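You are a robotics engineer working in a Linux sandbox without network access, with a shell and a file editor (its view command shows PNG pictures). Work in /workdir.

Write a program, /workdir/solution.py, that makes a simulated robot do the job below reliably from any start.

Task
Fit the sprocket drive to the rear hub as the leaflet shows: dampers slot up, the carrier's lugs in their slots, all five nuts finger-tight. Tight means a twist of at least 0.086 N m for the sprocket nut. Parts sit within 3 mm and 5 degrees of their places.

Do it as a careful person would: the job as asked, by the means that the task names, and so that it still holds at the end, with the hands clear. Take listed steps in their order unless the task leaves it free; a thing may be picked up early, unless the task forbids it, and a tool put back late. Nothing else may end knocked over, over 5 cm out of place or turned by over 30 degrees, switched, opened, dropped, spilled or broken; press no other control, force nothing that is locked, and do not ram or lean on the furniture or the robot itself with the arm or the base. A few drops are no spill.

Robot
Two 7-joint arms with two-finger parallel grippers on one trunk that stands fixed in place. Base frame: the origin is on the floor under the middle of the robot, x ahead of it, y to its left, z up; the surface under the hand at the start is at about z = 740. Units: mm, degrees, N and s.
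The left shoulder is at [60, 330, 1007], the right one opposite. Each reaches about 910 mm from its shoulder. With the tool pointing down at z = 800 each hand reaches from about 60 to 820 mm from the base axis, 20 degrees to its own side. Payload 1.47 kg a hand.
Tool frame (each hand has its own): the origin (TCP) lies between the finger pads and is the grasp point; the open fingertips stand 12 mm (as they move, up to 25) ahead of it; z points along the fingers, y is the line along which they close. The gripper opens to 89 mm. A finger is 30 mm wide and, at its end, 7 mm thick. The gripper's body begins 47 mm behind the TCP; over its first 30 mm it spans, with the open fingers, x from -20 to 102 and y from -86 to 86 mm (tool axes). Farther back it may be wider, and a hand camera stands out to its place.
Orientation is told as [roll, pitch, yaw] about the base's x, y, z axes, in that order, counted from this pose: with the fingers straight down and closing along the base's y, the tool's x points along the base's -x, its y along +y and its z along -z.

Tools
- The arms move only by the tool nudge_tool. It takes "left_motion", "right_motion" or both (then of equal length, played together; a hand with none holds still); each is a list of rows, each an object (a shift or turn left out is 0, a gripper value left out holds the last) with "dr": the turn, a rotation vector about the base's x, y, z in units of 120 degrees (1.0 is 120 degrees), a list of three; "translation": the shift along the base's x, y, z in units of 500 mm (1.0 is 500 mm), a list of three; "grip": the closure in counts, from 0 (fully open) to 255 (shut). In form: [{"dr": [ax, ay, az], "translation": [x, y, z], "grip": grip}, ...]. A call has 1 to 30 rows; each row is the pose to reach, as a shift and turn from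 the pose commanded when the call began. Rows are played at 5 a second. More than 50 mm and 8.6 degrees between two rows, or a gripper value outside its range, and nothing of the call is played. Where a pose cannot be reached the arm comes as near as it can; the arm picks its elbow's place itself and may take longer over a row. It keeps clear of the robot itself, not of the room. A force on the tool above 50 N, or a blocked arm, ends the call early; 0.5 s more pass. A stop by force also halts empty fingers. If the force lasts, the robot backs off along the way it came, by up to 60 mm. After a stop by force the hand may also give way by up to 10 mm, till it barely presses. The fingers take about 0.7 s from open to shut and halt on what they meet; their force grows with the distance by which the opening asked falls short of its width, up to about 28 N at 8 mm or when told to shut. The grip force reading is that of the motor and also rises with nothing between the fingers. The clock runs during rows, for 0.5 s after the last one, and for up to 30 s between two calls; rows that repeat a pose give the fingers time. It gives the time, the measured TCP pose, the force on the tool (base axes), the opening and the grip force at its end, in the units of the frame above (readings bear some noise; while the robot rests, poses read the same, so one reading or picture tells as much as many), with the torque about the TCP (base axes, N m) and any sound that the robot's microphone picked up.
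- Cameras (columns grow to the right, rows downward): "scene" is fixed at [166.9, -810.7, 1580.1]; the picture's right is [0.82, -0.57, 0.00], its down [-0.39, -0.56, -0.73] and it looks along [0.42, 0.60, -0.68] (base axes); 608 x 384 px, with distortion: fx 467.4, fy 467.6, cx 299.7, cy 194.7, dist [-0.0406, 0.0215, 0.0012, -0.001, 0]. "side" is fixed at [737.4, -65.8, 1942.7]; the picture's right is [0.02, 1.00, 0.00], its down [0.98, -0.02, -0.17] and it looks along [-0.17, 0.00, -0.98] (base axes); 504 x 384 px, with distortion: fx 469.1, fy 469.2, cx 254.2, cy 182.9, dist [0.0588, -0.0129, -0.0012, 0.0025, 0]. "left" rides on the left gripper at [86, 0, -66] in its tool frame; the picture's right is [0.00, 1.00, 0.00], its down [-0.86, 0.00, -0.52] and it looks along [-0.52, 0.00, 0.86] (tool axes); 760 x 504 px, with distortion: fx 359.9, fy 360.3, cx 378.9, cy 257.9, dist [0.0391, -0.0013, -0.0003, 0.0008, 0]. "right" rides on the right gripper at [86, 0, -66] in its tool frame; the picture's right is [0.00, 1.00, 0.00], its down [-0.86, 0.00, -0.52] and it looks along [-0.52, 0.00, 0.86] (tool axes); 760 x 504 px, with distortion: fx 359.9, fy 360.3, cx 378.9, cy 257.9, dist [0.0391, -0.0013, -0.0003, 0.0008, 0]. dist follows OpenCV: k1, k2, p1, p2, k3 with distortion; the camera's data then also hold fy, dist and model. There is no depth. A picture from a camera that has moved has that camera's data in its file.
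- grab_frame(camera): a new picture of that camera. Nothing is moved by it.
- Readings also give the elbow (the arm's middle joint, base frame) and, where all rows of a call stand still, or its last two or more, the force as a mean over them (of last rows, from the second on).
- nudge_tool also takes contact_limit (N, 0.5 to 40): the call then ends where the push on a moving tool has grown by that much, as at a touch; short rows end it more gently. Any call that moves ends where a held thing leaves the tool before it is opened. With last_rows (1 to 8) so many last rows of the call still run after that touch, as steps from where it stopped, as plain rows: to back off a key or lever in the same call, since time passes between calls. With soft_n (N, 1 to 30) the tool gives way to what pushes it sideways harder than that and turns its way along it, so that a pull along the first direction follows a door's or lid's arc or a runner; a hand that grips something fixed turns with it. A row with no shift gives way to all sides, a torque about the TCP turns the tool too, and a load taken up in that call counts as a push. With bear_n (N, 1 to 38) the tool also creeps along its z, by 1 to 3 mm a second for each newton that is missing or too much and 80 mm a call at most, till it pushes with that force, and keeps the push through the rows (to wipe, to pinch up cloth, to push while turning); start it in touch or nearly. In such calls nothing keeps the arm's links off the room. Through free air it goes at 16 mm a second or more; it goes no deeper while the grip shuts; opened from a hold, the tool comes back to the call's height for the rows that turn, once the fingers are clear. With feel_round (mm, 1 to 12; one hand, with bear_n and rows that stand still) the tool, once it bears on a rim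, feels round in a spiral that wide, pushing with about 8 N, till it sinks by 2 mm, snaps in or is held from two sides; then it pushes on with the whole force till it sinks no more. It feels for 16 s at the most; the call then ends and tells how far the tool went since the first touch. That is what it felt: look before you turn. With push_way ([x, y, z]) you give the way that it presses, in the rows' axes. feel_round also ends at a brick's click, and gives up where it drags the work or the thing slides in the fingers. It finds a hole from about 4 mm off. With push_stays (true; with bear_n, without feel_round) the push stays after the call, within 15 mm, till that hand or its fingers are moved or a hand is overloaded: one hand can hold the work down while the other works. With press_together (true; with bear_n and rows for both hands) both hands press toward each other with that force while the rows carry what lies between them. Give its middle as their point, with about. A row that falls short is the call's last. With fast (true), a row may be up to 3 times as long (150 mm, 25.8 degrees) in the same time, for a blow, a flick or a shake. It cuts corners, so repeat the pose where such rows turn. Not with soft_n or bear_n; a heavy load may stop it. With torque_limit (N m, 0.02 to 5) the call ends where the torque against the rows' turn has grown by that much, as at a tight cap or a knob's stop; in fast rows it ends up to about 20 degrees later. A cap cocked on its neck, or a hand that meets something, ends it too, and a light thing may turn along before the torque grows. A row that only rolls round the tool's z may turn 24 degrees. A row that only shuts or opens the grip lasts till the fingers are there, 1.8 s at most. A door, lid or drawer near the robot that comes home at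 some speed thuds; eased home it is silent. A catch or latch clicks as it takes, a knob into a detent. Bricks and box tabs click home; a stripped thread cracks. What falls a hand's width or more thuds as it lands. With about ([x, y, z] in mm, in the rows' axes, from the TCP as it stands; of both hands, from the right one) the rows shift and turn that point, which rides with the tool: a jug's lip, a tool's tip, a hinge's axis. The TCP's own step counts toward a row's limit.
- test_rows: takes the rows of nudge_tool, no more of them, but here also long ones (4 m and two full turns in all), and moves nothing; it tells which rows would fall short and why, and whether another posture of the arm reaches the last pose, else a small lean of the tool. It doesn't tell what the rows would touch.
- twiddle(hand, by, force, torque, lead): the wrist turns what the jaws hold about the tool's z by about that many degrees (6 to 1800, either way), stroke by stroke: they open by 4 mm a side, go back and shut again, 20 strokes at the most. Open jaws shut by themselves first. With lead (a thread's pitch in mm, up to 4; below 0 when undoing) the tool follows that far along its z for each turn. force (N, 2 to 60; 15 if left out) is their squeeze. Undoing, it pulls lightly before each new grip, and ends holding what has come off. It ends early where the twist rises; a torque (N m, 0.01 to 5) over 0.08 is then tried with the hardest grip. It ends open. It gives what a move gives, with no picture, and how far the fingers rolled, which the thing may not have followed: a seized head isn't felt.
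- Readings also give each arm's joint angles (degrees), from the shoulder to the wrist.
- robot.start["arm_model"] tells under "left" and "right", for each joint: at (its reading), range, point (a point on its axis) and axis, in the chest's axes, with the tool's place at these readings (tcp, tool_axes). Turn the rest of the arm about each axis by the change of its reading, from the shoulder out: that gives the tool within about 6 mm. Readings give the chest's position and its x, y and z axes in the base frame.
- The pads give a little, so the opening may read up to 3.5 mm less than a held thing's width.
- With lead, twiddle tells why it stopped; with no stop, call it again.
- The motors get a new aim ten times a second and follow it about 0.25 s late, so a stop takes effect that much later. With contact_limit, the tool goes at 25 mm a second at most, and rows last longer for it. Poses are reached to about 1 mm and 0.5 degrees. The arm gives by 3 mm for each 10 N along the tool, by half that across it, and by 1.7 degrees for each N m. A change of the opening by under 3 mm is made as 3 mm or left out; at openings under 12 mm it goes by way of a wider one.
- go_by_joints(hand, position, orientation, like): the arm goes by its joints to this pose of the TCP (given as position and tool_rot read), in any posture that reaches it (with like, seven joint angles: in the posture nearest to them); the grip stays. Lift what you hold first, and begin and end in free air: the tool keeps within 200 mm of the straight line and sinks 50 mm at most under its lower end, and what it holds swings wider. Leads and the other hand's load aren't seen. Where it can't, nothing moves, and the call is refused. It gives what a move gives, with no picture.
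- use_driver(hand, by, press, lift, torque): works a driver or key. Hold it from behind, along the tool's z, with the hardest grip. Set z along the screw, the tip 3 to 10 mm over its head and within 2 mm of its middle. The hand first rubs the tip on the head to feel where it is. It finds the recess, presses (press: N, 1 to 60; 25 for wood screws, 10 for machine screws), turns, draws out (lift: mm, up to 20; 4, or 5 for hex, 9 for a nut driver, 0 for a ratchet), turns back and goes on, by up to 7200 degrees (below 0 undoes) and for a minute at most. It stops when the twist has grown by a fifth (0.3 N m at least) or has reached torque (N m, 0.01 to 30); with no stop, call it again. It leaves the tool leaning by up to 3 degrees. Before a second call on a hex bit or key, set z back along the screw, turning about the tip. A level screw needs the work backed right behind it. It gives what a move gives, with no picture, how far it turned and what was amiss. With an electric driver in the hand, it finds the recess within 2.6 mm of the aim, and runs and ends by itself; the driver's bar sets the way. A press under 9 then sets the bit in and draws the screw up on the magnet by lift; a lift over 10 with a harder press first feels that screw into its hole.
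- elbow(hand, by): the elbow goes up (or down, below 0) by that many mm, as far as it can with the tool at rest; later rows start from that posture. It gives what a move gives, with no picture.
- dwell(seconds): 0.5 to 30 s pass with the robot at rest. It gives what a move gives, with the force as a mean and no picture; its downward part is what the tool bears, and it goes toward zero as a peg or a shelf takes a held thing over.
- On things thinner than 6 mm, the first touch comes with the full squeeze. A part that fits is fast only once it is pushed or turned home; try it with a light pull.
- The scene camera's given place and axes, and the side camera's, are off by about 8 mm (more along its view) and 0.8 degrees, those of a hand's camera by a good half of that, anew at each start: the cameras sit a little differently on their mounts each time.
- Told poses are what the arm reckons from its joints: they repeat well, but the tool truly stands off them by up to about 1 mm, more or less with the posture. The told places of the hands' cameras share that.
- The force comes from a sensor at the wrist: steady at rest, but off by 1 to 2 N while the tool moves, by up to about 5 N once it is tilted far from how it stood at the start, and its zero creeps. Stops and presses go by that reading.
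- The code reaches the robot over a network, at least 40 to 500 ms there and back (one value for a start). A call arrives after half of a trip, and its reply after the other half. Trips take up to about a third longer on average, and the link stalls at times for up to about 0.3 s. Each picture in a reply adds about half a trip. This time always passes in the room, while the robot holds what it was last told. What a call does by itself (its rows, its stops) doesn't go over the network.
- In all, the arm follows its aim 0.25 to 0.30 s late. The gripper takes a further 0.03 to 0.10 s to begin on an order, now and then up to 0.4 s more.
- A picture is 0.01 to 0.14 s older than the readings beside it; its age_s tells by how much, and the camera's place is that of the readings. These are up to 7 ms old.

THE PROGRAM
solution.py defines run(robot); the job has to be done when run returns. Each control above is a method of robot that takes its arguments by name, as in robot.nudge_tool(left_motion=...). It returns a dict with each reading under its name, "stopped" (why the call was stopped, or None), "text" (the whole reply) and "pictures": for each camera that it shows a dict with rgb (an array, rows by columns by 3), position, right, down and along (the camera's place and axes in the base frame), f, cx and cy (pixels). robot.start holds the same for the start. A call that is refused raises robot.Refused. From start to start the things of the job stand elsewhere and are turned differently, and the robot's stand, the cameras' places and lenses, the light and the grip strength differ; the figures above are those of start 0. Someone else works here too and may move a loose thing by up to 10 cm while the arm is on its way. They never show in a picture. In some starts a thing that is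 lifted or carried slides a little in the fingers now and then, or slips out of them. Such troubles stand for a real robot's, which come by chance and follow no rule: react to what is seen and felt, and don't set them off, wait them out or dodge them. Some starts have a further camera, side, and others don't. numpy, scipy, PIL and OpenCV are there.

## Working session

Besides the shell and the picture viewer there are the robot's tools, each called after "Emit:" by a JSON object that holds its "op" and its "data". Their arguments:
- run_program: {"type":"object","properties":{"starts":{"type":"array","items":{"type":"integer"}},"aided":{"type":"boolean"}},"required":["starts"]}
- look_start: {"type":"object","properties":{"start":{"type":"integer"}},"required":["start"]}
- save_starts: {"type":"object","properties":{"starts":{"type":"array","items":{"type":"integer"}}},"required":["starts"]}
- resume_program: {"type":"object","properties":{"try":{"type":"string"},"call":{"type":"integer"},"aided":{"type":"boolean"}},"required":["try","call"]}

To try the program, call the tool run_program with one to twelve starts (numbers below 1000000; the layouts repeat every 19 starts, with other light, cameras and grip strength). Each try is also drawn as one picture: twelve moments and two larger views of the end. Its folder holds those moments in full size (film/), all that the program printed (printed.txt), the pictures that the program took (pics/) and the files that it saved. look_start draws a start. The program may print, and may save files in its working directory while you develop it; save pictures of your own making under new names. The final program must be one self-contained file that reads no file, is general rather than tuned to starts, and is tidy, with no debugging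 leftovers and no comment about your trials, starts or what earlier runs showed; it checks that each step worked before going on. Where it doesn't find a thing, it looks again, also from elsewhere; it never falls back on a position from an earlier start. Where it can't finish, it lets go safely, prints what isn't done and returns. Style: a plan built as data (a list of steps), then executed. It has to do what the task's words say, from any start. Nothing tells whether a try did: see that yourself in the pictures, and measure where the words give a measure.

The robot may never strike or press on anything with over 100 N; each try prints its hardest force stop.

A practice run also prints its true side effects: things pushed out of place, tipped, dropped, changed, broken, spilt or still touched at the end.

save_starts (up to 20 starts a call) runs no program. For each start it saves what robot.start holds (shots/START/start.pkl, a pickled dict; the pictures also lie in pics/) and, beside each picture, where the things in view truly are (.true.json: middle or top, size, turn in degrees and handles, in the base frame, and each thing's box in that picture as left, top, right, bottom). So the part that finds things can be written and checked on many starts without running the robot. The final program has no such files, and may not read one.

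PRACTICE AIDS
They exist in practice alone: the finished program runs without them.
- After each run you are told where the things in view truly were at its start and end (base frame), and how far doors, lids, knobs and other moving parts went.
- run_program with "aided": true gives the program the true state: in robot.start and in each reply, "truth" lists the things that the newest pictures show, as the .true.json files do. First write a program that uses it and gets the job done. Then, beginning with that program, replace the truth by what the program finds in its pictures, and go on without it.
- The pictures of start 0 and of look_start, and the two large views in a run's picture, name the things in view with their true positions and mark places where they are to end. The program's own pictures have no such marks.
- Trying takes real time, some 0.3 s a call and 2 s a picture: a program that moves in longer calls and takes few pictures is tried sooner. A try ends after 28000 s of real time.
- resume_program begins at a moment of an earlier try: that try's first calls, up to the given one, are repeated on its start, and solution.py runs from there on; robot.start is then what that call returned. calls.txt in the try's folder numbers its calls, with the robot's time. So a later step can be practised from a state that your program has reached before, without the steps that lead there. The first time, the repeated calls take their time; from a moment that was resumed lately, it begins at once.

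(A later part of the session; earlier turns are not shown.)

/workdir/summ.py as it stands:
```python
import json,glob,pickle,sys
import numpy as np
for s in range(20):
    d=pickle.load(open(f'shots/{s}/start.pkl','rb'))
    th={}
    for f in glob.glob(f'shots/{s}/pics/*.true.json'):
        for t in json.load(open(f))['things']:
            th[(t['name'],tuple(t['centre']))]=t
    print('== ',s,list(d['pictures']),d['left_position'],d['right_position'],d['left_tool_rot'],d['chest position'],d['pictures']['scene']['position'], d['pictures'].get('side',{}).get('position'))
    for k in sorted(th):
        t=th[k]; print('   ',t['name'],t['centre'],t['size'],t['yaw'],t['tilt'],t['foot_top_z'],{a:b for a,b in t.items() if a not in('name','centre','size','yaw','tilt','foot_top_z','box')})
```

View /workdir/v/side0.png

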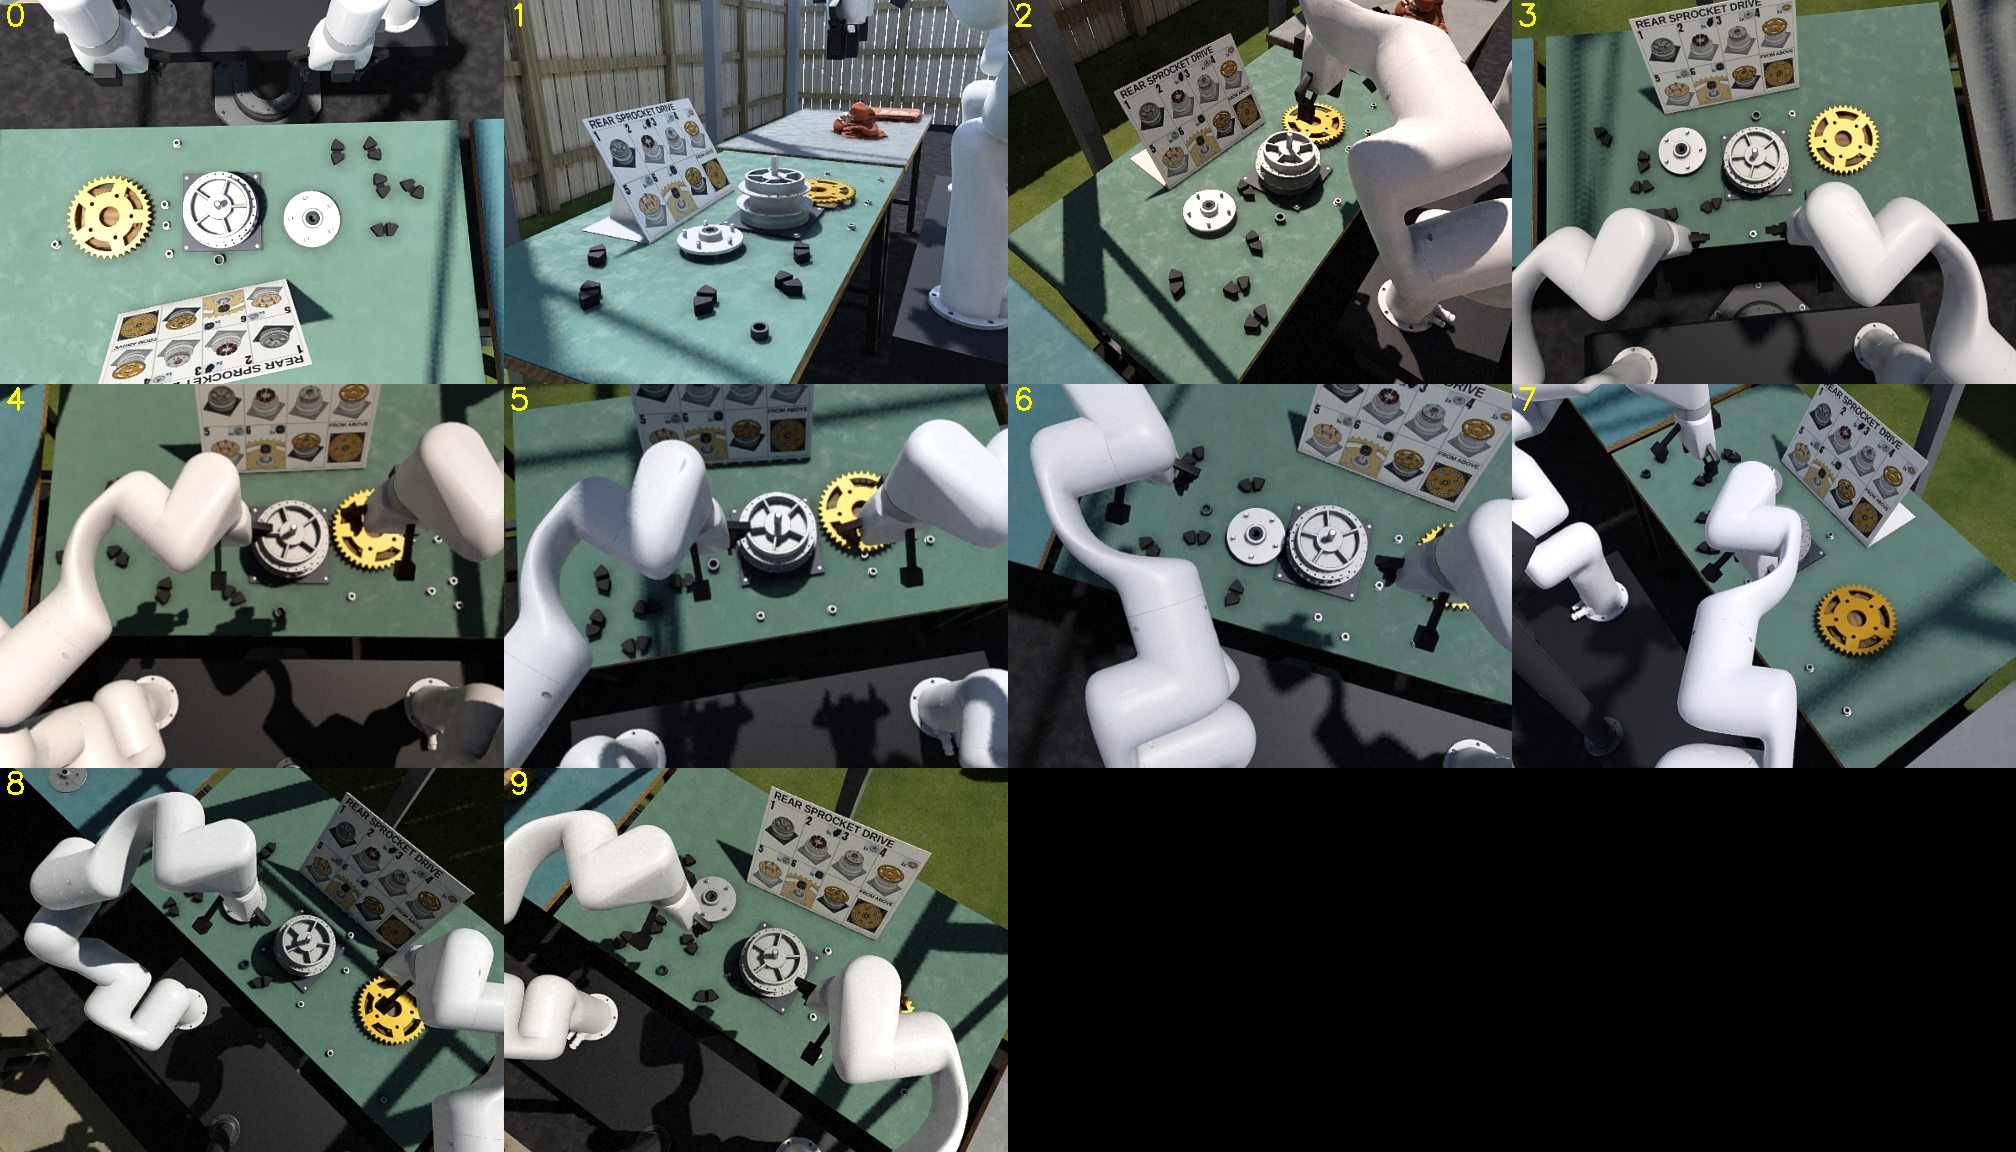

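View /workdir/v/side1.png

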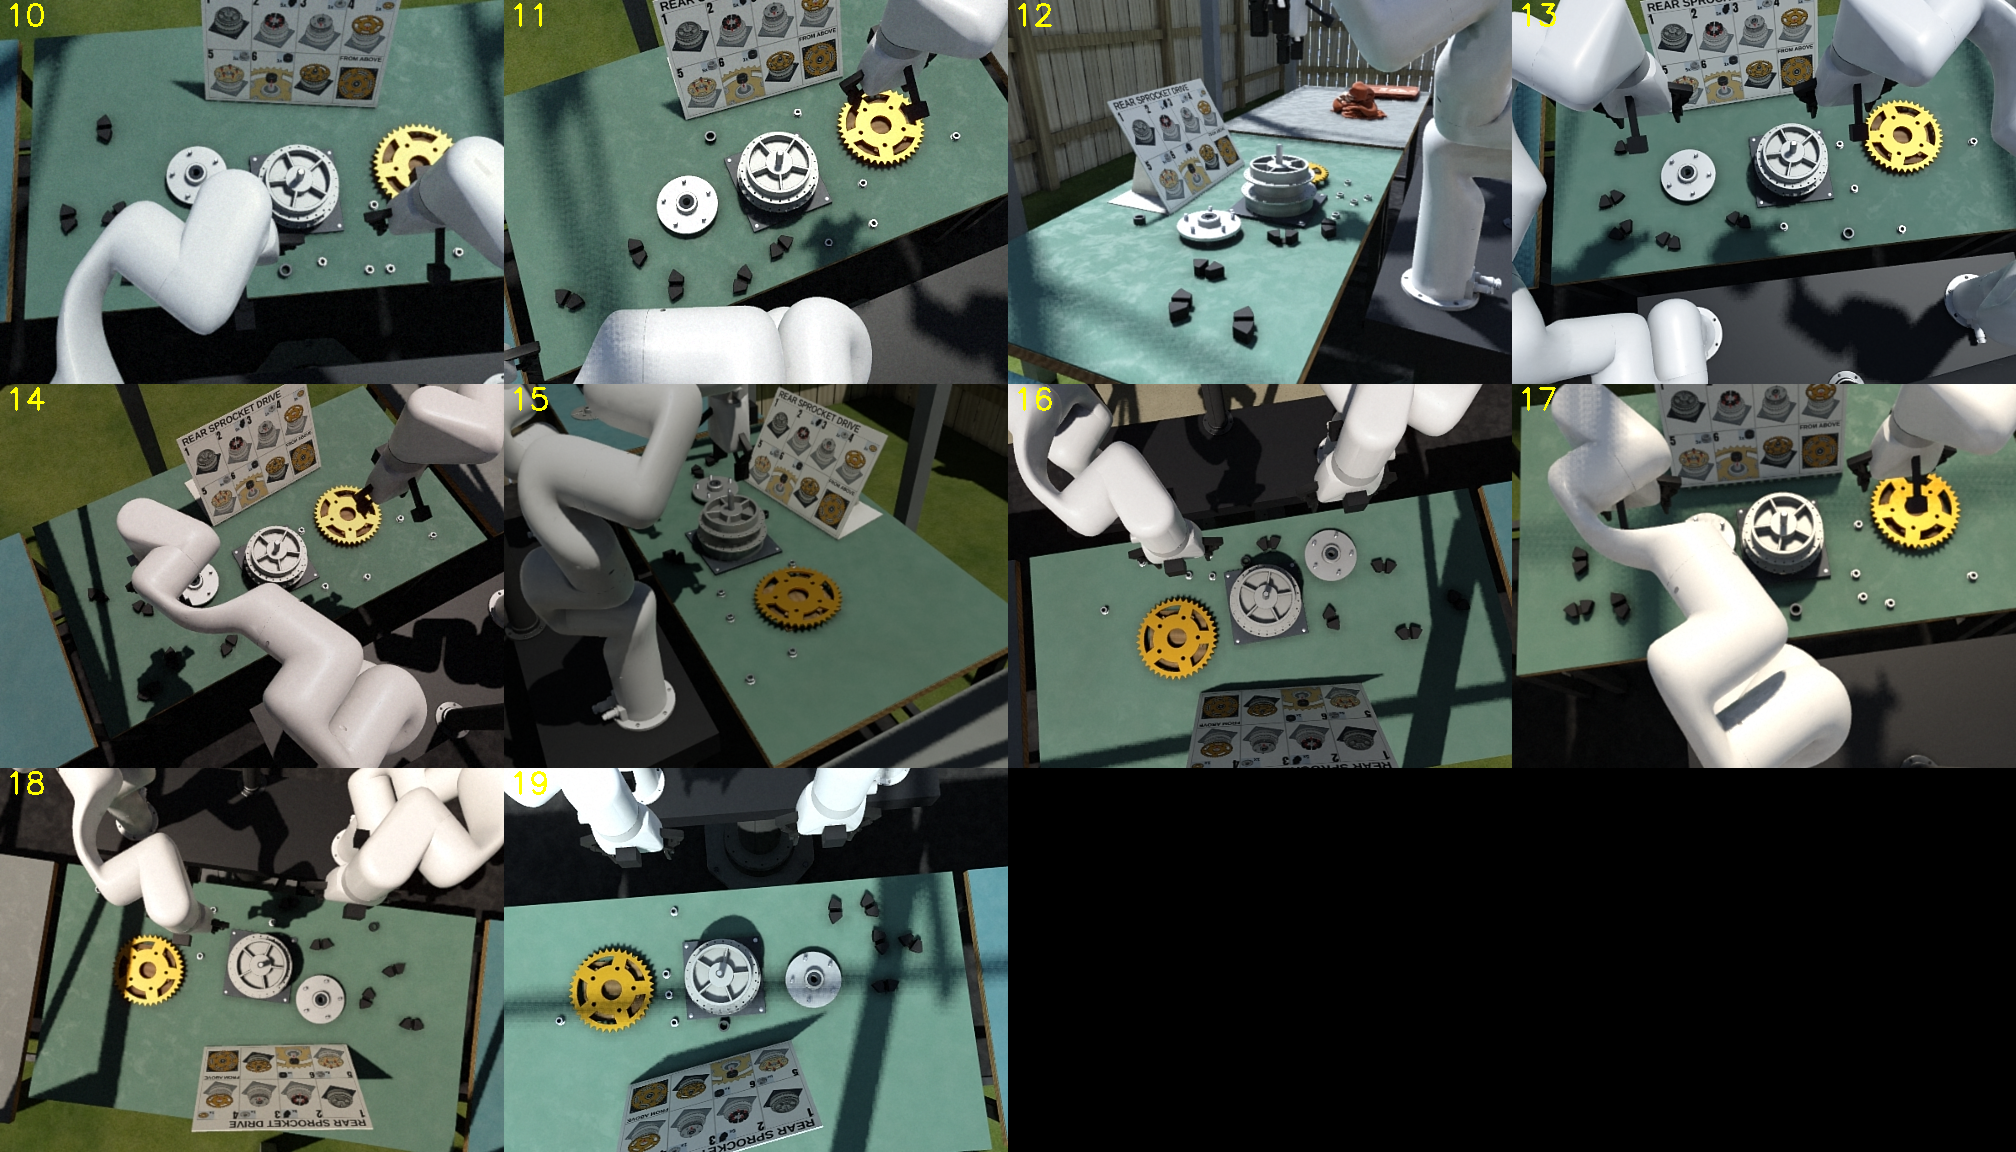

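View /workdir/v/scene0.png

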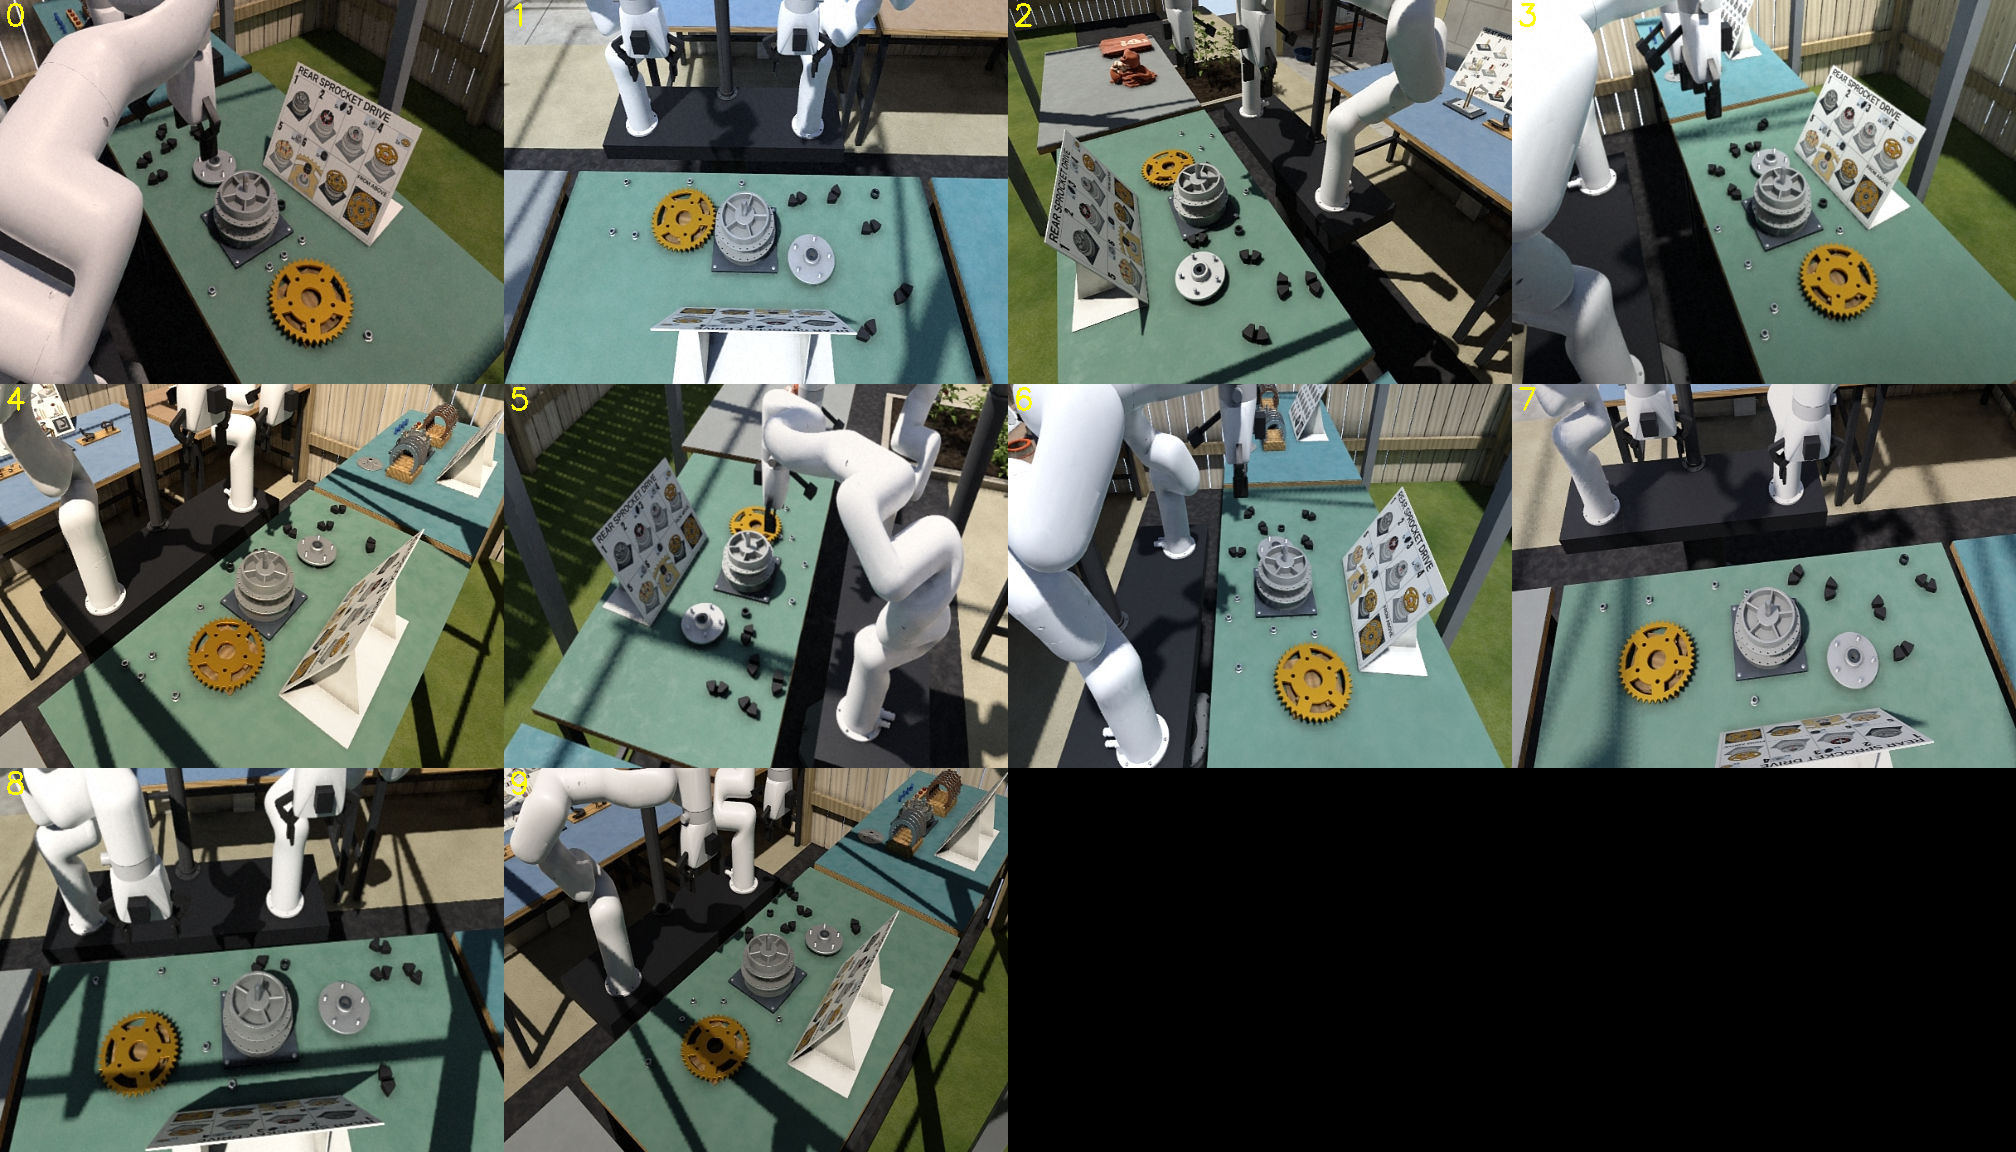

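```bash
cd /workdir; python3 summ.py | awk '/^==  10 /{f=1} f' | sed -e 's/\[33.0, 69.0, 22.0\]//; s/\[22.0, 22.0, 11.0\]//; s/\.0//g; s/{}//; s/\[740, 7[56][12]\]//' | cut -c1-120 | tr -d '\n' | sed 's/==/\n==/g; s/  */ /g; s/rubber //g; s/sprocket nut/nut/g'
```

```text
== 10 ['scene', 'right', 'left', 'side'] [345.1, 184.6, 1179] [382.4, -85.4, 1111.6] [0.1, 0.1, 0] [0.2, 0.1, 1006.9] [ axle collar [373, 93, 748] [28, 28, 16] -80 0 [740, 756] rear sprocket [584, -241, 761] [208, 208, 7] -87 0 [758, 765] damper [400, 429, 751] 49 0 damper [469, 312, 751] 1 0 damper [535, 469, 751] 39 0 damper [536, 575, 751] 98 0 damper [749, 491, 751] -88 0 sprocket carrier [609, 276, 760] [142, 142, 41] -96 0 [740, 781] nut [356, -140, 746] -43 0 nut [358, -93, 746] -19 0 nut [379, -296, 746] 93 0 nut [385, 9, 746] 69 0 nut [505, -126, 746] -172 0 sprocket rest [584, -241, 749] [150, 150, 18] -87 0 [740, 758] 
== 11 ['scene', 'right', 'left', 'side'] [238.2, 688.2, 1156.9] [462.7, -13.9, 1106.8] [0, 0.1, 0.2] [0, 0.1, 1006.8] [ axle collar [666, 259, 748] [28, 28, 16] -97 0 [740, 756] rear sprocket [533, -138, 761] [208, 208, 7] -89 0 [758, 765] damper [308, 314, 751] 45 0 damper [347, 206, 751] -159 0 damper [353, 455, 751] 68 0 damper [411, 680, 751] -44 0 damper [456, 511, 751] 93 0 sprocket carrier [517, 369, 760] [142, 142, 41] 24 0 [740, 781] nut [314, 101, 746] -109 0 nut [317, -14, 746] 102 0 nut [416, -36, 746] 107 0 nut [443, -301, 746] 144 0 nut [649, 32, 746] -158 0 sprocket rest [533, -138, 749] [150, 150, 18] -89 0 [740, 758] 
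== 12 ['scene', 'right', 'left', 'side'] [388.7, 310.6, 1175.4] [463.2, -3.1, 1097.4] [-0.1, 0, -0.1] [-0.2, -0.1, 1006 axle collar [717, 313, 748] [28, 28, 16] -121 0 [740, 756] leaflet [768, 41, 873] [420, 193, 265] -91 0 [740, 1005] rear sprocket [484, -100, 761] [208, 208, 7] -83 0 [758, 765] damper [296, 193, 751] 15 0 damper [330, 564, 751] -157 0 damper [375, 271, 751] -69 0 damper [448, 560, 751] 19 0 damper [462, 445, 751] -93 0 sprocket carrier [540, 296, 760] [142, 142, 41] -100 0 [740, 781] nut [251, -31, 746] -94 0 nut [278, 12, 746] -44 0 nut [300, 110, 746] -61 0 nut [321, -19, 746] -173 0 nut [324, -120, 746] 92 0 sprocket rest [484, -100, 749] [150, 150, 18] -83 0 [740, 758] 
== 13 ['scene', 'right', 'left', 'side'] [408.9, 322.1, 1183.4] [391.4, -7.3, 1178.1] [0, 0, 0] [-0, 0, 1006.9] [1134.1 axle collar [255, -69, 748] [28, 28, 16] 73 0 [740, 756] rear sprocket [498, -256, 761] [208, 208, 7] -94 0 [758, 765] damper [290, 378, 751] 149 0 damper [322, 199, 751] 152 0 damper [330, 495, 751] 34 0 damper [417, 520, 751] -157 0 damper [562, 477, 751] -167 0 sprocket carrier [456, 318, 760] [142, 142, 41] 81 0 [740, 781] nut [250, -205, 746] -17 0 nut [293, 89, 746] -142 0 nut [371, -107, 746] -177 0 nut [463, -442, 746] 61 0 nut [499, -91, 746] -123 0 
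== 14 ['scene', 'right', 'left', 'side'] [442.2, 488.3, 1108.4] [390.9, 20.6, 1147.8] [-0.1, 0, 0] [0, 0.1, 1007] [1180 axle collar [320, 304, 748] [28, 28, 16] 124 0 [740, 756] rear sprocket [537, -80, 761] [208, 208, 7] -97 0 [758, 765] damper [331, 681, 751] 10 0 damper [343, 435, 751] -150 0 damper [381, 595, 751] -100 0 damper [556, 608, 751] 130 0 damper [654, 714, 751] -53 0 sprocket carrier [553, 442, 760] [142, 142, 41] -48 0 [740, 781] nut [335, -26, 746] -29 0 nut [356, -279, 746] -97 0 nut [367, 102, 746] -113 0 nut [452, -225, 746] -6 0 nut [562, 71, 746] 30 0 sprocket rest [537, -80, 749] [150, 150, 18] -97 0 [740, 758] 
== 15 ['scene', 'right', 'left', 'side'] [373, 119.6, 1170.6] [372.4, -121.5, 1092.4] [0, 0.1, -0.1] [-0.1, -0.1, 1006. axle collar [590, 122, 748] [28, 28, 16] -167 0 [740, 756] rear sprocket [485, -230, 761] [208, 208, 7] -90 0 [758, 765] damper [286, 61, 751] -143 0 damper [380, 531, 751] -15 0 damper [451, 173, 751] 89 0 damper [517, 434, 751] -2 0 damper [592, 484, 751] -60 0 sprocket carrier [517, 298, 760] [142, 142, 41] -100 0 [740, 781] nut [273, -382, 746] -134 0 nut [316, -203, 746] 164 0 nut [334, -118, 746] 65 0 nut [388, -363, 746] 92 0 nut [545, -107, 746] -18 0 sprocket rest [485, -230, 749] [150, 150, 18] -90 0 [740, 758] 
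== 16 ['scene', 'right', 'left', 'side'] [334, 203.5, 1158.9] [377.1, -105.3, 1088.2] [-0.1, 0, 0.1] [0, -0, 1007.2] [ axle collar [330, 14, 748] [28, 28, 16] 79 0 [740, 756] rear sprocket [507, -195, 761] [208, 208, 7] -98 0 [758, 765] damper [290, 85, 751] 179 0 damper [406, 384, 751] 164 0 damper [523, 216, 751] 103 0 damper [529, 556, 751] 121 0 damper [592, 409, 751] 175 0 sprocket carrier [353, 246, 760] [142, 142, 41] -98 0 [740, 781] nut [285, -268, 746] 37 0 nut [292, -82, 746] 121 0 nut [341, -146, 746] 25 0 nut [354, -82, 746] -13 0 nut [399, -381, 746] 44 0 sprocket rest [507, -195, 749] [150, 150, 18] -98 0 [740, 758] 
== 17 ['scene', 'right', 'left', 'side'] [397.7, 463.9, 1113] [390.1, 30.6, 1116.4] [0.1, 0, 0.1] [-0.1, -0, 1007] [ 99 axle collar [279, 194, 748] [28, 28, 16] 19 0 [740, 756] rear sprocket [488, -124, 761] [208, 208, 7] -89 0 [758, 765] damper [258, 396, 751] -1 0 damper [295, 291, 751] 110 0 damper [345, 588, 751] 109 0 damper [349, 679, 751] 12 0 damper [466, 675, 751] 90 0 sprocket carrier [472, 380, 760] [142, 142, 41] 126 0 [740, 781] nut [267, -21, 746] -75 0 nut [290, 37, 746] -79 0 nut [306, -221, 746] -114 0 nut [347, 43, 746] -117 0 nut [469, 13, 746] -167 0 sprocket rest [488, -124, 749] [150, 150, 18] -89 0 [740, 758] 
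== 18 ['scene', 'right', 'left', 'side'] [304.9, 245.2, 1186.8] [386.4, -63.2, 1085.3] [0, 0, 0] [0.1, 0.3, 1007.1] [ 2 axle collar [287, 422, 748] [28, 28, 16] 118 0 [740, 756] rear sprocket [507, -227, 761] [208, 208, 7] -90 0 [758, 765] damper [248, 162, 751] 17 0 damper [362, 272, 751] 13 0 damper [408, 494, 751] -152 0 damper [504, 425, 751] -105 0 damper [560, 562, 751] 2 0 sprocket carrier [524, 288, 760] [142, 142, 41] -9 0 [740, 781] nut [286, -414, 746] 165 0 nut [300, -63, 746] -111 0 nut [313, 120, 746] 138 0 nut [355, -66, 746] 4 0 nut [444, -83, 746] 115 0 sprocket rest [507, -227, 749] [150, 150, 18] -90 0 [740, 758] 
== 19 ['scene', 'right', 'left', 'side'] [385.8, 65.9, 1147.9] [382.3, -260, 1114.5] [-0.1, 0.1, 0] [0, 0.1, 1006.9] [ axle collar [722, -159, 748] [28, 28, 16] -2 0 [740, 756] rear sprocket [608, -431, 761] [208, 208, 7] -90 0 [758, 765] damper [447, 242, 751] 113 0 damper [451, 151, 751] -92 0 damper [541, 259, 751] -76 0 damper [551, 337, 751] -41 0 damper [655, 258, 751] -179 0 sprocket carrier [625, 77, 760] [142, 142, 41] -126 0 [740, 781] nut [417, -267, 746] 62 0 nut [578, -296, 746] 179 0 nut [631, -292, 746] 172 0 nut [673, -568, 746] 71 0 nut [703, -283, 746] -107 0 
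```

```bash
cd /workdir; mkdir -p dev; cat > dev/base0.py <<'E'
import numpy as np, cv2, pickle, math
from scipy.spatial.transform import Rotation as Rot
R0=np.diag([-1.,1.,-1.])
def rpy(r,p,y): return Rot.from_euler('xyz',[r,p,y],degrees=True).as_matrix()
class Bot:
    def __init__(s,robot):
        s.r=robot; s.last=robot.start; s.n=0; s.pics=[]
    def pos(s,h): return np.array(s.last[h+'_position'],float)
    def rot(s,h): return rpy(*s.last[h+'_tool_rot'])
    def call(s,name,**k):
        r=getattr(s.r,name)(**k)
        if 'left_position' in r or 'right_position' in r: s.last={**s.last,**r}
        return r
    def move(s,h,p=None,R=None,grip=None,step=40,hold=0,**k):
        p0,Ra=s.pos(h),s.rot(h)
        d=np.zeros(3) if p is None else np.array(p,float)-p0
        w=np.zeros(3) if R is None else Rot.from_matrix(R@Ra.T).as_rotvec(degrees=True)
        n=max(1,math.ceil(np.linalg.norm(d)/step),math.ceil(np.linalg.norm(w)/8))
        parts=math.ceil(n/(30-hold)); m=math.ceil(n/parts)
        for j in range(parts):
            rows=[{'translation':list(d/parts*(i+1)/m/500),'dr':list(w/parts*(i+1)/m/120)} for i in range(m)]
            rows+=[dict(rows[-1]) for _ in range(hold)]
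            if grip is not None:
                for x in rows: x['grip']=grip
            r=s.call('nudge_tool',**{h+'_motion':rows},**k)
            if r['stopped']: break
        s.show(h,r,'move %s'%(None if p is None else np.round(p,1)))
        return r
    def show(s,h,r,t=''):
        print(t,'t',r['time'],'p',r[h+'_position'],'rot',r[h+'_tool_rot'],'F',r[h+'_force'],'M',r[h+'_moment'],'open',r[h+'_opening'],r[h+'_finger_force'],'q',r[h+'_joint angles'],r['stopped'],list(r['pictures']))
    def look(s,h,tag=''):
        r=s.r.grab_frame(camera=h); p=r['pictures'][h]
        p['tag']=tag; p['state']={k:v for k,v in s.last.items() if k not in('pictures','text','arm_model')}; p['truth']=r.get('truth')
        s.pics.append(p); pickle.dump(s.pics,open('mypics.pkl','wb'))
        return p
    def view(s,h,target,dist,elev,az,tag=''):
        """camera looks at target; elev 90 = straight down; az = heading"""
        R=rpy(0,0,az)@rpy(0,elev-58.9,0)
        T=R@R0
        along=T@np.array([-.5165,0,.8563])
        cam=np.array(target,float)-dist*along
        s.move(h,cam-T@np.array([86,0,-66.]),R)
        return s.look(h,tag)
E
cat > dev/e1.py <<'E'
def run(robot):
    b=Bot(robot)
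    r=b.move('right',[420,-200,1100],rpy(0,0,0)); print(r['text']); print(r.keys())
    r=robot.grab_frame(camera='right'); print(r['text']); print(r.keys())
    b.move('left',[400,300,1100],rpy(0,0,0))
    b.view('right',[900,-170,900],290,35,10,'leaf')
    b.view('right',[900,-80,940],190,35,10,'leaf')
    b.view('right',[940,-260,940],190,35,10,'leaf')
    b.view('right',[880,-260,820],200,50,10,'leaf')
    b.view('right',[850,-90,820],200,60,10,'leaf')
    b.move('right',[600,-150,1100],rpy(0,0,0))
    b.view('right',[605,-140,860],230,90,0,'hub')
    b.view('right',[605,-140,860],230,59,0,'hub')
    b.view('right',[605,-140,860],230,59,70,'hub')
    b.view('right',[605,-140,860],230,59,-70,'hub')
    b.move('right',[450,-350,1050],rpy(0,0,0))
    b.view('right',[605,-140,830],330,25,60,'hubside')
    b.move('right',[450,-400,1050],rpy(0,0,0))
    b.view('right',[608,-431,765],220,90,0,'spr')
    b.view('right',[608,-431,765],220,59,0,'spr')
    b.view('right',[417,-267,746],150,59,0,'nut')
    b.view('right',[417,-267,746],160,90,0,'nut')
    b.move('right',[400,-400,1050],rpy(0,0,0))
    b.view('left',[625,77,770],200,90,0,'car')
    b.view('left',[625,77,770],200,59,0,'car')
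    b.view('left',[625,77,770],200,59,-80,'car')
    b.move('left',[500,250,950],rpy(0,0,0))
    b.view('left',[447,242,751],160,90,0,'dam')
    b.view('left',[447,242,751],150,59,23,'dam')
    b.view('left',[447,242,751],150,59,-67,'dam')
    b.view('left',[447,242,751],150,59,23,'dam')
    b.view('left',[447,242,751],150,59,100,'dam')
E
cat dev/base0.py dev/e1.py > solution.py
```

```text
(no output)
```

Emit:
{"op": "run_program", "data": {"starts": [0], "aided": true}}

```text
start 0: the program ran to its end; ended at 77 s after 52 calls; force stops 0; side effects: none; picture: runs/002_start0/film.png
truly, at the start (base frame, mm): rubber damper middle [447.0, 242.0, 751.0], turned 113.0 degrees; rubber damper middle [451.0, 151.0, 751.0], turned -92.0 degrees; rubber damper middle [655.0, 258.0, 751.0], turned -179.0 degrees; rubber damper middle [551.0, 337.0, 751.0], turned -41.0 degrees; rubber damper middle [541.0, 259.0, 751.0], turned -76.0 degrees; sprocket carrier middle [625.0, 77.0, 760.0], turned -126.0 degrees; rear sprocket middle [608.0, -431.0, 761.0], turned -90.0 degrees; axle collar middle [722.0, -159.0, 748.0], turned -2.0 degrees; sprocket nut middle [703.0, -283.0, 746.0], turned -107.0 degrees; sprocket nut middle [631.0, -292.0, 746.0], turned 172.0 degrees; sprocket nut middle [673.0, -568.0, 746.0], turned 71.0 degrees; sprocket nut middle [417.0, -267.0, 746.0], turned 62.0 degrees; sprocket nut middle [578.0, -296.0, 746.0], turned 179.0 degrees
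truly, at the end (base frame, mm): rubber damper middle [447.0, 242.0, 751.0], turned 113.0 degrees; rubber damper middle [451.0, 151.0, 751.0], turned -92.0 degrees; rubber damper middle [655.0, 258.0, 751.0], turned -179.0 degrees; rubber damper middle [551.0, 337.0, 751.0], turned -41.0 degrees; rubber damper middle [541.0, 259.0, 751.0], turned -76.0 degrees; sprocket carrier middle [625.0, 77.0, 760.0], turned -126.0 degrees; rear sprocket middle [608.0, -431.0, 761.0], turned -90.0 degrees; axle collar middle [722.0, -159.0, 748.0], turned -2.0 degrees; sprocket nut middle [703.0, -283.0, 746.0], turned -107.0 degrees; sprocket nut middle [631.0, -292.0, 746.0], turned 172.0 degrees; sprocket nut middle [673.0, -568.0, 746.0], turned 71.0 degrees; sprocket nut middle [417.0, -267.0, 746.0], turned 62.0 degrees; sprocket nut middle [578.0, -296.0, 746.0], turned 179.0 degrees; sprocket rest middle [608.0, -431.0, 749.0], turned -90.0 degrees
-176.1] None []
move [ 580.6 -431.   887.4] t 39.5 p [581.3, -428.4, 887.2] rot [-0.1, 0.0, 0.1] F [0.0, -0.3, -0.4] M [0.03, 0.0, 0.01] open 88.9 0.0 q [109.8, -89.4, -72.1, 103.5, -85.2, 107.3, -146.0] None []
move [ 425.6 -267.   808.4] t 42.7 p [426.4, -267.4, 808.7] rot [-0.2, 0.0, 0.2] F [-0.5, 0.1, -0.5] M [-0.02, -0.09, 0.01] open 88.9 0.0 q [102.9, -94.6, -80.4, 141.1, -85.5, 99.8, -116.2] None []
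move [ 456.6 -267.   805.1] t 45.4 p [456.5, -266.7, 805.1] rot [0.2, 31.1, 0.1] F [0.1, 0.2, -0.1] M [-0.02, 0.01, 0.01] open 88.9 0.1 q [124.6, -91.0, -84.9, 105.4, -63.9, 114.1, -123.5] None []
move [ 400 -400 1050] t 48.9 p [399.6, -399.6, 1049.5] rot [-0.1, 0.2, 0.1] F [0.0, -0.3, -0.4] M [0.05, 0.0, 0.0] open 88.9 0.0 q [95.8, -83.8, -45.5, 120.5, -57.7, 123.2, -131.3] None []
move [664.6  77.  869.1] t 52.1 p [618.3, 115.7, 909.6] rot [-0.1, 25.6, 0.0] F [0.3, -0.6, 0.3] M [0.08, 0.04, -0.03] open 88.9 0.0 q [20.1, 68.0, -15.8, 19.6, 21.9, 117.7, -163.2] None []
move [607.9  77.  875.3] t 54.3 p [608.3, 77.4, 874.7] rot [-0.2, 0.3, 0.2] F [0.0, -0.5, -0.1] M [0.06, 0.0, 0.01] open 88.9 0.0 q [40.3, 32.2, -19.7, 90.1, 12.3, 60.0, -162.6] None []
move [622.   93.9 875.3] t 57.4 p [618.1, 89.4, 875.7] rot [0.1, -0.2, -55.6] F [-0.1, -0.5, 0.0] M [0.06, 0.0, 0.0] open 88.9 0.0 q [-24.4, 87.3, 104.5, 84.0, -88.9, 104.5, -175.5] None []
move [500 250 950] t 60.8 p [499.9, 249.2, 950.0] rot [0.0, 0.3, 0.0] F [0.2, 0.0, -0.2] M [0.01, 0.03, 0.01] open 88.9 0.0 q [-58.0, 87.2, 117.1, 116.1, -74.4, 112.9, -118.1] None []
move [486.6 242.  810.1] t 63.1 p [486.3, 243.1, 810.2] rot [0.3, 30.9, 0.3] F [0.4, -0.4, 0.0] M [0.06, 0.07, -0.03] open 88.9 0.1 q [-47.2, 95.0, 99.4, 96.7, -68.0, 118.9, -122.2] None []
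move [454.9 245.4 813.4] t 66.1 p [455.7, 244.4, 812.2] rot [-0.2, 0.3, 22.9] F [0.4, 0.0, -0.1] M [0.0, 0.07, 0.0] open 88.9 0.0 q [-69.1, 96.5, 100.6, 134.3, -87.0, 101.8, -92.1] None []
move [450.4 234.1 813.4] t 69.6 p [448.8, 233.1, 813.8] rot [0.4, 0.1, -62.8] F [0.4, -0.5, 0.2] M [0.07, 0.06, -0.01] open 88.9 0.0 q [-66.0, 103.5, 103.3, 135.3, -90.7, 109.1, -175.3] None []
move [454.9 245.4 813.4] t 73.0 p [455.1, 245.3, 813.8] rot [-0.1, 0.2, 23.1] F [0.3, -0.6, 0.1] M [0.09, 0.04, 0.0] open 88.9 0.1 q [-68.6, 99.2, 101.8, 134.4, -88.2, 104.7, -91.8] None []
move [445.5 250.5 813.4] t 76.1 p [445.3, 250.4, 813.5] rot [-0.1, 0.0, 99.9] F [0.3, -0.1, -0.1] M [0.02, 0.05, 0.0] open 88.9 0.0 q [-70.8, 98.6, 101.5, 136.7, -87.7, 104.1, -14.8] None []
```

```bash
cd /workdir; ls runs runs/002_start0 runs/002_start0/pics | head -90 | tr '\n' ' '; head -c 6000 runs/002_start0/printed.txt; head -5 runs/002_start0/calls.txt | cut -c1-300
cat > dev/mont.py <<'E'
import sys,pickle,cv2,numpy as np
P=pickle.load(open(sys.argv[1]+'/mypics.pkl','rb'))
idx=[int(a) for a in sys.argv[3:]]
ims=[]
for i in idx:
    im=P[i]['rgb'][::-1,::-1,::-1].copy(); cv2.putText(im,f"{i} {P[i]['tag']}",(5,25),0,.8,(0,255,255),2); ims.append(im)
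if len(ims)%2: ims.append(ims[0]*0)
cv2.imwrite(sys.argv[2],np.vstack([np.hstack(ims[i:i+2]) for i in range(0,len(ims),2)]))
E
python3 dev/mont.py runs/002_start0 v/a.png 0 1 2 3 4 5;python3 dev/mont.py runs/002_start0 v/b.png 6 7 8 9 10 11
```

```text
runs: 002_start0  runs/002_start0: calls.txt film film.png mypics.pkl pics printed.txt solution.py  runs/002_start0/pics: 000_left.json 000_left.png 000_right.json 000_right.png 000_scene.json 000_scene.png 000_side.json 000_side.png 002_right.json 002_right.png 006_right.json 006_right.png 008_right.json 008_right.png 010_right.json 010_right.png 013_right.json 013_right.png 015_right.json 015_right.png 019_right.json 019_right.png 021_right.json 021_right.png 023_right.json 023_right.png 026_right.json 026_right.png 030_right.json 030_right.png 033_right.json 033_right.png 036_right.json 036_right.png 039_right.json 039_right.png 041_right.json 041_right.png 045_left.json 045_left.png 048_left.json 048_left.png 050_left.json 050_left.png 054_left.json 054_left.png 057_left.json 057_left.png 059_left.json 059_left.png 062_left.json 062_left.png 064_left.json 064_left.png move [ 420 -200 1100] t 2.1 p [420.5, -200.4, 1100.6] rot [0.0, 0.0, 0.0] F [0.0, 0.0, 0.1] M [-0.01, 0.01, 0.01] open 88.9 0.1 q [87.3, -32.8, -49.0, 112.1, -24.1, 90.8, -137.1] None []
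time: 2.1
left_position: [382.8, 81.6, 1110.9]
left_tool_rot: [0.0, 0.0, -0.1]
left_force: [0.0, -0.4, 0.2]
left_moment: [0.06, 0.0, 0.0]
left_opening: 88.9
left_finger_force: 0.0
left_joint angles: [46.5, -13.3, -7.6, 107.1, -1.7, 86.0, -140.9]
left_elbow: [52.9, 347.1, 1304.2]
right_position: [420.5, -200.4, 1100.6]
right_tool_rot: [0.0, 0.0, 0.0]
right_force: [0.0, 0.0, 0.1]
right_moment: [-0.01, 0.01, 0.01]
right_opening: 88.9
right_finger_force: 0.1
right_joint angles: [87.3, -32.8, -49.0, 112.1, -24.1, 90.8, -137.1]
right_elbow: [92.9, -462.1, 1272.0]
right joints allow a turn about the tool's z of: [330.0, -80.0]
chest position: [-0.1, 0.0, 1007.1]
chest axes: [[1.0, 0.0, 0.0], [0.0, 1.0, 0.0], [0.0, 0.0, 1.0]]
dict_keys(['stopped', 'text', 'time', 'left_position', 'left_tool_rot', 'left_force', 'left_moment', 'left_opening', 'left_finger_force', 'left_joint angles', 'left_elbow', 'right_position', 'right_tool_rot', 'right_force', 'right_moment', 'right_opening', 'right_finger_force', 'right_joint angles', 'right_elbow', "right joints allow a turn about the tool's z of", 'chest position', 'chest axes', 'truth', 'pictures'])
taken
dict_keys(['stopped', 'text', 'taken', 'truth', 'pictures'])
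move [ 400  300 1100] t 4.4 p [399.6, 300.0, 1100.5] rot [-0.2, 0.0, -0.1] F [0.1, -0.5, -0.1] M [0.07, 0.01, 0.0] open 88.9 0.1 q [36.6, -29.2, -23.2, 119.8, -10.9, 87.4, -163.6] None []
move [ 769.8 -193.  1040.9] t 7.1 p [770.1, -192.7, 1040.6] rot [0.0, -23.7, 9.9] F [-0.1, -0.2, -0.1] M [0.02, -0.02, 0.01] open 88.9 0.0 q [157.5, -46.2, -120.0, 65.3, -47.2, 65.6, -158.4] None []
move [ 850.5  -88.7 1023.5] t 9.3 p [809.7, -139.6, 1031.2] rot [0.1, -24.0, 10.1] F [-0.2, 0.1, -0.3] M [-0.01, -0.05, 0.01] open 88.9 0.1 q [175.7, -68.7, -91.5, 33.9, -85.0, 84.3, -159.6] None []
move [ 890.5 -268.7 1023.5] t 10.9 p [818.3, -157.4, 1030.7] rot [0.1, -24.7, 10.0] F [-0.1, 0.2, -0.1] M [-0.02, -0.04, -0.02] open 88.9 0.0 q [174.4, -69.1, -91.4, 33.4, -85.0, 83.1, -161.2] None []
move [ 847.1 -265.8  921.3] t 12.3 p [820.0, -172.4, 1016.4] rot [0.0, -23.0, 9.8] F [-0.7, -0.8, -0.4] M [0.09, -0.12, 0.04] open 88.9 0.0 q [174.2, -70.1, -91.6, 31.9, -84.6, 84.0, -162.9] None []
move [835.  -92.7 925.6] t 14.5 p [818.3, -169.9, 1012.8] rot [0.0, -22.3, 9.9] F [-0.3, -0.5, -0.3] M [0.05, -0.06, 0.04] open 88.9 0.0 q [175.6, -70.3, -91.9, 30.2, -84.6, 84.6, -163.4] None []
move [ 600 -150 1100] t 16.9 p [600.8, -149.2, 1099.8] rot [0.1, -0.5, 0.1] F [0.3, -0.5, -0.5] M [0.07, 0.03, 0.0] open 88.9 0.2 q [154.4, -55.5, -79.3, 64.5, -61.5, 112.1, -132.1] None []
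move [ 644.6 -140.   989.1] t 18.2 p [618.4, -146.0, 1052.3] rot [0.3, 12.9, 0.1] F [0.3, -0.3, 0.1] M [0.01, 0.04, 0.01] open 88.9 0.0 q [174.5, -60.6, -91.1, 35.7, -62.3, 123.2, -142.3] None []
move [ 572.4 -140.   991. ] t 19.9 p [571.3, -139.8, 991.2] rot [-0.2, 0.0, 0.0] F [-0.6, -0.2, -0.1] M [0.03, -0.07, 0.01] open 88.9 0.1 q [141.4, -59.1, -82.5, 91.0, -58.9, 96.1, -123.9] None []
move [ 593.9 -170.6  991. ] t 22.7 p [589.8, -163.2, 990.4] rot [0.2, 0.3, 54.3] F [-0.6, 0.0, 0.3] M [0.0, -0.09, 0.0] open 88.9 0.0 q [152.2, -88.7, -55.3, 86.4, -90.7, 125.0, -175.5] None []
move [ 593.9 -109.4  991. ] t 27.0 p [593.3, -110.1, 991.0] rot [-0.3, 0.4, -70.3] F [-0.4, -0.2, -0.2] M [0.03, -0.06, 0.0] open 88.9 0.0 q [159.7, -86.6, -56.9, 80.4, -91.7, 123.1, -49.1] None []
move [ 450 -350 1050] t 30.0 p [450.1, -349.5, 1050.3] rot [0.3, -0.3, 0.1] F [-0.3, 0.2, -0.1] M [-0.01, -0.06, 0.01] open 88.9 0.0 q [127.9, -98.7, -34.3, 111.5, -74.4, 144.2, -117.4] None []
move [ 509.6 -305.3  962.7] t 32.3 p [497.0, -313.7, 981.8] rot [3.6, -26.8, 45.6] F [-0.5, 0.2, -0.2] M [-0.02, -0.07, -0.02] open 88.9 0.1 q [107.8, -115.6, -48.7, 130.4, -83.8, 110.1, -175.1] None []
move [ 450 -400 1050] t 34.9 p [449.3, -399.6, 1050.1] rot [-0.2, -0.1, 0.1] F [-0.3, 0.0, -0.3] M [0.01, -0.04, 0.01] open 88.9 0.0 q [101.9, -81.4, -49.6, 112.8, -63.0, 122.3, -134.3] None []
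move [ 647.6 -431.   884.1] t 37.3 p [631.8, -431.6, 895.5] rot [0.0, 28.8, -0.2] F [-0.2, -1.2, -0.3] M [0.1, 0.01, -0.06] open 88.9 0.1 q [160.4, -77.1, -90.7, 21.9, -82.5, 130.4, -176.1] None []
move [ 580.6 -431.   887.4] t 39.5 p [581.3, -428.4, 887.2] rot [-0.1, 0.0, 0.1] F [0.0, -0.3, -0.4] M [0.03, 0.0, 0.01] open 88.9 0.0 q [109.8, -89.4, -72.1, 103.5, -85.2, 107.3, -146.0] None []
move [ 425.6 -267.   808.4] t 42.7 p [426.4, -267.4, 808.7] rot [-0.2, 0.0, 0.2] F [-0.5, 0.1, -0.5] M [-0.02, -0.09, 0.01] open 88.9 0.0 q [102.9, -94.6, -80.4, 141.1, -85.5, 99.8, -116.2] None []
move [ 456.6 -267.   805.1] t 45.4 p [456.5, -266.7, 805.1] rot [0.2, 31.1, 0.1] F [0.1, 0.2, -0.1] M [-0.02, 0.01, 0.01] open 88.9 0.1 q [124.6, -91.0, -84.9, 105.4, -63.9, 114.1, -123.5] None []
move [ 400 -400 1050] t 48.9 p [399.6, -399.6, 1049.5] rot [-0.1, 0.2, 0.1] F [0.0, -0.3, -0.4] M [0.05, 0.0, 0.0] open 88.9 0.0 q [95.8, -83.8, -45.5, 120.5, -57.7, 123.2, -131.3] None []
move [664.6  77.  869.1] t 52.1 p [618.3, 115.7, 909.6] rot [-0.1, 25.6, 0.0] F [0.3, -0.6, 0.3] M [0.08, 0.04, -0.03] open 88.9 0.0 q [20.1, 68.0, -15.8, 19.6, 21.9, 117.7, -163.2] None []
move [607.9  77.  875.3] t 54.3 p [608.3, 77.4, 874.7] rot [-0.2, 0.3, 0.2] F [0.0, -0.5, -0.1] M [0.06, 0.0, 0.01] open 88.9 0.0 q [40.3, 32.2, -19.7, 90.1, 12.3, 60.0, -162.6] None []
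move [622.   93.9 875.3] t 57.4 p [618.1, 89.4, 875.7] rot [0.1, -0.2, -55.6] F [-0.1, -0.5, 0.0] M [0.06, 0.0, 0.0] open 88.9 0.0 q [-24.4, 87.3, 104.5, 84.0, -88.9, 104.5, -175.5] None []
move [500 250 950] t 60.8 p [499.9, 249.2, 950.0] rot [0.0, 0.3, 0.0] F [0.2, 0.0, -0.2] M [0.01, 0.03, 0.01] open 88.9 0.0 q [-58.0, 87.2, 117.1, 116.1, -74.4, 112.9, -118.1] None []
move [486.6 242.  810.1] t 63.1 p [486.3, 243.1, 810.2] rot [0.3, 30.9, 0.3] F [0.4, -0.4, 0.0] M [0.06, 0.07, -0.03] ope1 2.1 s nudge_tool
2 2.3 s grab_frame
3 4.4 s nudge_tool
4 7.1 s nudge_tool
5 7.3 s grab_frame
```

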